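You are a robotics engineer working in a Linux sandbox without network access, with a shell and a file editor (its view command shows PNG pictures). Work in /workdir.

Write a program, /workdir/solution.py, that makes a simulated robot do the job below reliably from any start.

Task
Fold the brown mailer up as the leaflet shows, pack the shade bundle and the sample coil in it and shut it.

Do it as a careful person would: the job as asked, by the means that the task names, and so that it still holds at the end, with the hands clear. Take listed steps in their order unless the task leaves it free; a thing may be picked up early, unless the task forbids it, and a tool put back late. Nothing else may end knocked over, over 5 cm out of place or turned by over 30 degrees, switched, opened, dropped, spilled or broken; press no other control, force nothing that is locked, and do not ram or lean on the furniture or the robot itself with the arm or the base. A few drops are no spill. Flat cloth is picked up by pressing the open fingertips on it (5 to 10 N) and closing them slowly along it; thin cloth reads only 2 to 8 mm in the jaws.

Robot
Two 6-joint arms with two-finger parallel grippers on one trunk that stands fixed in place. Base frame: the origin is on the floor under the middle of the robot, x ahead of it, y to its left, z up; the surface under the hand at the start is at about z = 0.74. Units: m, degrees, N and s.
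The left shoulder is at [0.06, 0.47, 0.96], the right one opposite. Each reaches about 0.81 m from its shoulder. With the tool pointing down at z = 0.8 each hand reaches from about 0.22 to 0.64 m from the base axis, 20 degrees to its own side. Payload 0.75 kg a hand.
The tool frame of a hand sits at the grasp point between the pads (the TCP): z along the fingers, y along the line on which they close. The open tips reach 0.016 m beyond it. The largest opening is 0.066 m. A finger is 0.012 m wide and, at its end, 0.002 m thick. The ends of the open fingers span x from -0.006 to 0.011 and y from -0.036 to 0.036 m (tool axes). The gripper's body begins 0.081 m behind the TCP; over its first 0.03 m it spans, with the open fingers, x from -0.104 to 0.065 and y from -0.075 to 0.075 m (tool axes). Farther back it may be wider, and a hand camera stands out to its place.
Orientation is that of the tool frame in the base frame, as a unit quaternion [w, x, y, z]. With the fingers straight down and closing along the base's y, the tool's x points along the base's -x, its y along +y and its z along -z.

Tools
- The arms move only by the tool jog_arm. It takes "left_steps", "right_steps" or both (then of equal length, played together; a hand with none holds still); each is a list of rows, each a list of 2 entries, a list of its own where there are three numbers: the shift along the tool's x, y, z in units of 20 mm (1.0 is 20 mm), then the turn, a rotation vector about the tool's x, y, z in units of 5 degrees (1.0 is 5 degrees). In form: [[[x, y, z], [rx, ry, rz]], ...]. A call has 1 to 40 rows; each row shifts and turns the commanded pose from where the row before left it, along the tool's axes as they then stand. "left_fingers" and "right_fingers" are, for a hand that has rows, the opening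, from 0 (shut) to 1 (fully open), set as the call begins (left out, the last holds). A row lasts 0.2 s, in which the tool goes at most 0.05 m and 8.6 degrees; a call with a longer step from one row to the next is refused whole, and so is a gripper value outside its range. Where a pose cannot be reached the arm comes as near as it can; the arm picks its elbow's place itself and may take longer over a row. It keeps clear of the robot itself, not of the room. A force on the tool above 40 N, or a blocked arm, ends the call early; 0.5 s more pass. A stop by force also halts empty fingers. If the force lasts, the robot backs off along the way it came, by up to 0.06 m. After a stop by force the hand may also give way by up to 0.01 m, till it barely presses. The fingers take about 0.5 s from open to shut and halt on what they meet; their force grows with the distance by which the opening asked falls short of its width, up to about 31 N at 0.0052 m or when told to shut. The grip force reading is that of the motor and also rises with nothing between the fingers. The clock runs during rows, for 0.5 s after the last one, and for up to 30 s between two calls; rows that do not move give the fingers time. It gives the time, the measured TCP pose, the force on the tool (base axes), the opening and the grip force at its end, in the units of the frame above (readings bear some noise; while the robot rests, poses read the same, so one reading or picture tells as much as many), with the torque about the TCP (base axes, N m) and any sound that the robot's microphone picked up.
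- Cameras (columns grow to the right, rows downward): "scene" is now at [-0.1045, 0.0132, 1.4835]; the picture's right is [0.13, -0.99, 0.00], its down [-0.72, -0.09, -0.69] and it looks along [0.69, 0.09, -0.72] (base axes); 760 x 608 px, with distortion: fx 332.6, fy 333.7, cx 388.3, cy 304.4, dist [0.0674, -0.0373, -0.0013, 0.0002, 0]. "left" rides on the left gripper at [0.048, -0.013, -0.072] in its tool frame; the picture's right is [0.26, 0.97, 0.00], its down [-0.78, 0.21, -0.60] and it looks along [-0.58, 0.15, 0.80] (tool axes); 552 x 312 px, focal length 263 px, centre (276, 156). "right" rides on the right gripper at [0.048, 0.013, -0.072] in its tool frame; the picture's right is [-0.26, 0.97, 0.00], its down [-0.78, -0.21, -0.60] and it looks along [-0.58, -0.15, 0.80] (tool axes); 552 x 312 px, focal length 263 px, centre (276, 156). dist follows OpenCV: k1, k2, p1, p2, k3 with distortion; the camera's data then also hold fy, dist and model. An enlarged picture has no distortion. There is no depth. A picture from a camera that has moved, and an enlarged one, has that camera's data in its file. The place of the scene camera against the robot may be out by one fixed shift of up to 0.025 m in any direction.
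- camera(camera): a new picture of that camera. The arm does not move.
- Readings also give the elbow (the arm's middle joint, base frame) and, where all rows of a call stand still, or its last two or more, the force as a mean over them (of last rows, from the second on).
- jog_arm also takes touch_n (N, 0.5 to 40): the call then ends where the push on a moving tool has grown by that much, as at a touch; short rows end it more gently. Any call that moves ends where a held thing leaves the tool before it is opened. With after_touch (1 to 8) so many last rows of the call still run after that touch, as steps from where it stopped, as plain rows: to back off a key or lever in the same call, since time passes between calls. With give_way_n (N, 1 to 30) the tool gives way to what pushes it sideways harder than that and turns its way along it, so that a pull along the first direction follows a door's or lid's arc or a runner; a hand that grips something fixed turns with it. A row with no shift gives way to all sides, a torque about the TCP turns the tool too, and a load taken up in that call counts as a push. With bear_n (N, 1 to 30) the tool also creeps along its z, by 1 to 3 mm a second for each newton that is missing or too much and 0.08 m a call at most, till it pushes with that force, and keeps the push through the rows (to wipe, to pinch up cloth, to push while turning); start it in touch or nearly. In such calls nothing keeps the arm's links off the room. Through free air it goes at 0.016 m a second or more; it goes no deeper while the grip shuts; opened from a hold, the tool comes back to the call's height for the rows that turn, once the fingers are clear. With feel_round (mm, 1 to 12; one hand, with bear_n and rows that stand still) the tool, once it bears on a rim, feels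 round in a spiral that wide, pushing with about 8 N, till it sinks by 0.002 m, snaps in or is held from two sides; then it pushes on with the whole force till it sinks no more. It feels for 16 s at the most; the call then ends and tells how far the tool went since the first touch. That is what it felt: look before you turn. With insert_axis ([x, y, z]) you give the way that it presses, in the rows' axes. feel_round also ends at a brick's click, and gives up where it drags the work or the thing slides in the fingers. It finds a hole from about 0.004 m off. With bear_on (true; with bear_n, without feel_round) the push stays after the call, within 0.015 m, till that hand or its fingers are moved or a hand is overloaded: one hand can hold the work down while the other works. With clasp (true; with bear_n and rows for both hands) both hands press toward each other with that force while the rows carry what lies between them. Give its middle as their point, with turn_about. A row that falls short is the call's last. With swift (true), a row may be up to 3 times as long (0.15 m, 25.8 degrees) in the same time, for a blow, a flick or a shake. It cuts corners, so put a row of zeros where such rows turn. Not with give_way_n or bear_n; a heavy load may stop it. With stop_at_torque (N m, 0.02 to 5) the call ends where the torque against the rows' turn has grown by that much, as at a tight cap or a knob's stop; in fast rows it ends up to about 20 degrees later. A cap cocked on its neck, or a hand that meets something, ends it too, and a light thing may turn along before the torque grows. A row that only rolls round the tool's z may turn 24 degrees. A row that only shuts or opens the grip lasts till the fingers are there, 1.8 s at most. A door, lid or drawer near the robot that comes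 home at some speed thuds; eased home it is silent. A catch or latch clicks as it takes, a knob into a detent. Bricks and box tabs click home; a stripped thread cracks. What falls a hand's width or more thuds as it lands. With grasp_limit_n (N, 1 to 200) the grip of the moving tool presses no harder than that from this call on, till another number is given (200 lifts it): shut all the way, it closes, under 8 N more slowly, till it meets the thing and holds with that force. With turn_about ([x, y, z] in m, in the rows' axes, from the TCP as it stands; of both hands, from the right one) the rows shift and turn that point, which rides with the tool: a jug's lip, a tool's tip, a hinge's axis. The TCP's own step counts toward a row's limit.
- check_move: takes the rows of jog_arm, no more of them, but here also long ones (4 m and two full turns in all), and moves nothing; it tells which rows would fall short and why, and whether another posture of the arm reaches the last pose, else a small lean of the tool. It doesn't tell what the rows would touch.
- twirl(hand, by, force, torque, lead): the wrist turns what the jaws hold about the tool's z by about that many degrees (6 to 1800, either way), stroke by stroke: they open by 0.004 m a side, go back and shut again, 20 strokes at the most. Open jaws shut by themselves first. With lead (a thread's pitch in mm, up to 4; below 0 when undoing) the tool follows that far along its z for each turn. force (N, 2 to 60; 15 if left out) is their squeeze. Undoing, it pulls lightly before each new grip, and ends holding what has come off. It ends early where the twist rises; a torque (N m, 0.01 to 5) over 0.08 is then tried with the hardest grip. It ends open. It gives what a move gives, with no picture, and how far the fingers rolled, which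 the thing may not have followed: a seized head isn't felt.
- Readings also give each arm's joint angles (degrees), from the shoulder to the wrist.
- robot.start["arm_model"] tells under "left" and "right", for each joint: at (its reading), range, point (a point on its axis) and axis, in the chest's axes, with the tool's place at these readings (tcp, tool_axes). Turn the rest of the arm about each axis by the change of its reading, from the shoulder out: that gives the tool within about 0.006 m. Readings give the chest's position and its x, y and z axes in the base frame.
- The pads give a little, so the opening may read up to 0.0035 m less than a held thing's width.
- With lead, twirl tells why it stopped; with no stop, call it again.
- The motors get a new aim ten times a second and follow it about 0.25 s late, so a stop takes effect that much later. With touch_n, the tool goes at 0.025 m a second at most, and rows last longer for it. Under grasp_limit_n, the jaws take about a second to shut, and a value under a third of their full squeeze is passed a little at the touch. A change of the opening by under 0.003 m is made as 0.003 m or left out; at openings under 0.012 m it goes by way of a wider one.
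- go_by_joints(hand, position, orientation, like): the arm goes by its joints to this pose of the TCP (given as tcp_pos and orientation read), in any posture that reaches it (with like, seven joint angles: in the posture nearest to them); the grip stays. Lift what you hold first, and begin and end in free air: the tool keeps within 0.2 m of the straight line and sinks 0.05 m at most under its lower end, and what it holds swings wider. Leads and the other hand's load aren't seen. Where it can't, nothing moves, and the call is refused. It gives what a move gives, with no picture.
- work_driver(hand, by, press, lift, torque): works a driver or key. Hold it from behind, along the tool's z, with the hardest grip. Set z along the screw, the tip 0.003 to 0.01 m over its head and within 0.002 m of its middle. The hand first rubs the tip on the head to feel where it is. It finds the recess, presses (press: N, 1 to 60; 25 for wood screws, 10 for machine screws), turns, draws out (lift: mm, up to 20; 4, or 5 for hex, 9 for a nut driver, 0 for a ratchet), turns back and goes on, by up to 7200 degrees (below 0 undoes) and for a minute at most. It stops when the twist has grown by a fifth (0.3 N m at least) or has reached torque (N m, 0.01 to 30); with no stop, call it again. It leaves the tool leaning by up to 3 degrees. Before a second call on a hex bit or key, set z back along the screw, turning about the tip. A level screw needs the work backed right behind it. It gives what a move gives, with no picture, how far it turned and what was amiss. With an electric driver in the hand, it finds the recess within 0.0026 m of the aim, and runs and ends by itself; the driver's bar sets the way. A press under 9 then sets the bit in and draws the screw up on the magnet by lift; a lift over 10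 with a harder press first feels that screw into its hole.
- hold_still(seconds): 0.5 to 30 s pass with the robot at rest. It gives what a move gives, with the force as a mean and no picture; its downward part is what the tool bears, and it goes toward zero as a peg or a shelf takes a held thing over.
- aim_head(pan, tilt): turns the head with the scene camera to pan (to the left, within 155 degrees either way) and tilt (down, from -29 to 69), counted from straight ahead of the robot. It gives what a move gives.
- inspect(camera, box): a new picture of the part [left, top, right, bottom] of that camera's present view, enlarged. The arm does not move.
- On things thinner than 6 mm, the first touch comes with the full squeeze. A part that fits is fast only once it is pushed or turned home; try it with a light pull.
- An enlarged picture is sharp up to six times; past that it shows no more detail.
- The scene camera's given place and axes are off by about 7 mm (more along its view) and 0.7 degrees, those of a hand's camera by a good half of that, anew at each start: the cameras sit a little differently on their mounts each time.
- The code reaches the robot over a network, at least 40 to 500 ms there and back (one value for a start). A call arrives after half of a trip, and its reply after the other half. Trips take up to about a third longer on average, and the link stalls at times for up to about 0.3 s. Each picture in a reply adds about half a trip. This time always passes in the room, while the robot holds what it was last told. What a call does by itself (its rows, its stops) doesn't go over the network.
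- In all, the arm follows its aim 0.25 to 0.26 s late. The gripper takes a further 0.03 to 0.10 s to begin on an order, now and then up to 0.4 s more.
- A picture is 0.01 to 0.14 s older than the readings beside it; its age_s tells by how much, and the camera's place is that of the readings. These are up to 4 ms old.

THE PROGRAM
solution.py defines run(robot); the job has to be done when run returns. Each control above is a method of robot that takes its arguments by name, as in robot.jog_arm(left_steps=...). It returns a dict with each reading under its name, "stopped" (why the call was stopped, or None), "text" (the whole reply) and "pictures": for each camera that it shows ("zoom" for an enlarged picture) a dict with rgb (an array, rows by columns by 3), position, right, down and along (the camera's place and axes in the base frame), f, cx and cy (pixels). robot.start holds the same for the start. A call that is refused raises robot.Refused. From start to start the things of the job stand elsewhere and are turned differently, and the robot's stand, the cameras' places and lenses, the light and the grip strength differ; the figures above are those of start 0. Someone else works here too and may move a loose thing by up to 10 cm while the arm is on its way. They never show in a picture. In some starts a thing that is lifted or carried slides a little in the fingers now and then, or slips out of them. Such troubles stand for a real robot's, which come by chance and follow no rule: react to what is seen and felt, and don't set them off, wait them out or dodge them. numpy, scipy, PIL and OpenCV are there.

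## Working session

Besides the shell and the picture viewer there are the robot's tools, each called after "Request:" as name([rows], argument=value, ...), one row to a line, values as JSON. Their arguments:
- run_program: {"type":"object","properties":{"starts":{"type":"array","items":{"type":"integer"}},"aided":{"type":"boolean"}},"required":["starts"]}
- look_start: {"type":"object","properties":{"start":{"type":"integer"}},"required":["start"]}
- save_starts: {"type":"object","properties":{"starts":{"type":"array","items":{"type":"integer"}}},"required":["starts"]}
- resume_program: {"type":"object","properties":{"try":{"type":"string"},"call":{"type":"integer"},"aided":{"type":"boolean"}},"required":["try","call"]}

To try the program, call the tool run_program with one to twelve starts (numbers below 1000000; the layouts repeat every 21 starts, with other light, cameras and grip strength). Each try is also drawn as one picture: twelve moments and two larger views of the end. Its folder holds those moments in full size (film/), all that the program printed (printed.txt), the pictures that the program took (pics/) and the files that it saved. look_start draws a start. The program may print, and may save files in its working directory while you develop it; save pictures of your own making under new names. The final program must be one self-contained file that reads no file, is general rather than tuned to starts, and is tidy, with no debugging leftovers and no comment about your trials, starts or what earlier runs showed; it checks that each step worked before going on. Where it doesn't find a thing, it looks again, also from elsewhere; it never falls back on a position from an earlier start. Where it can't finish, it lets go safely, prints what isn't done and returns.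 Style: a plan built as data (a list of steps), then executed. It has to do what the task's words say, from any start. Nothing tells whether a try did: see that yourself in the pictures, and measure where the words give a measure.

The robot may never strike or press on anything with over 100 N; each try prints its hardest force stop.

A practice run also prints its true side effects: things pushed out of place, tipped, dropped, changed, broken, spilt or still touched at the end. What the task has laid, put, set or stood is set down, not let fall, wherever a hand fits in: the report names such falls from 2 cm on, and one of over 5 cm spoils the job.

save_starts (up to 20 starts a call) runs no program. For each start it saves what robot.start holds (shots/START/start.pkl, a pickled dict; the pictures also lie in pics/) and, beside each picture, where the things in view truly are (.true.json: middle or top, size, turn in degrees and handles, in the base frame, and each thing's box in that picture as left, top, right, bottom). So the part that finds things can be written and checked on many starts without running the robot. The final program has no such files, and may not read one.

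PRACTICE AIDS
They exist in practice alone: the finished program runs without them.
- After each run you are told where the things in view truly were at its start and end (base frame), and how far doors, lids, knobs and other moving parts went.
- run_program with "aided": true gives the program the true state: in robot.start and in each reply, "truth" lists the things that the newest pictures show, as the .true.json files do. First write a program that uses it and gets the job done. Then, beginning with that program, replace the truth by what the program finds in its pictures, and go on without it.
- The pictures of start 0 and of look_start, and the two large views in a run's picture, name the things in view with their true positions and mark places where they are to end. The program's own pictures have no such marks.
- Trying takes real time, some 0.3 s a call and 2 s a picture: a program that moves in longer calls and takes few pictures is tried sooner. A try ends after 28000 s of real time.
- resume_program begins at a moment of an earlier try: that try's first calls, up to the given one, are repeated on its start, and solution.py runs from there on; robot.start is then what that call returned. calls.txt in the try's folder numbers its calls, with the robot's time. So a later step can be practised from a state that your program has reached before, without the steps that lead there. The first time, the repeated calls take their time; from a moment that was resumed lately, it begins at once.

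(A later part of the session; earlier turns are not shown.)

View /tmp/m108.png

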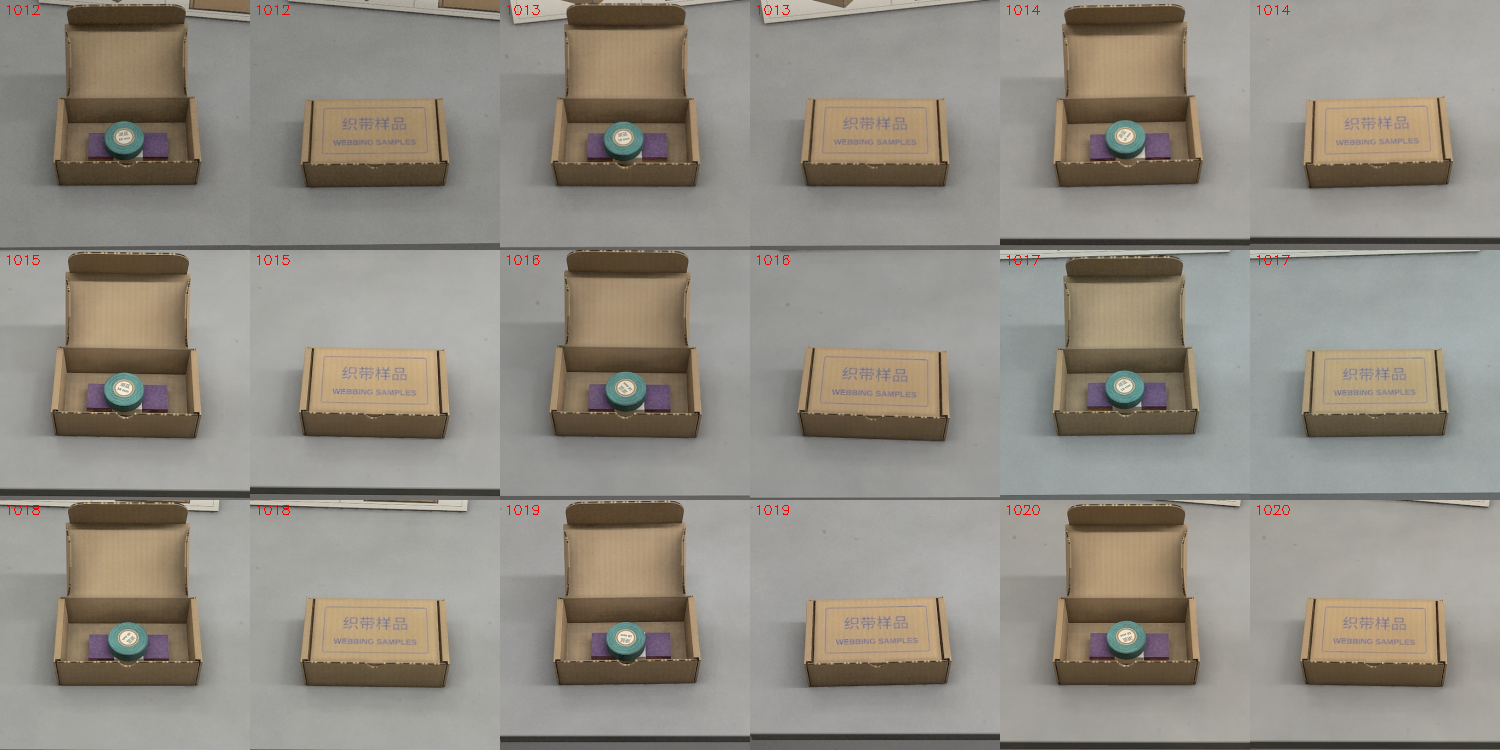

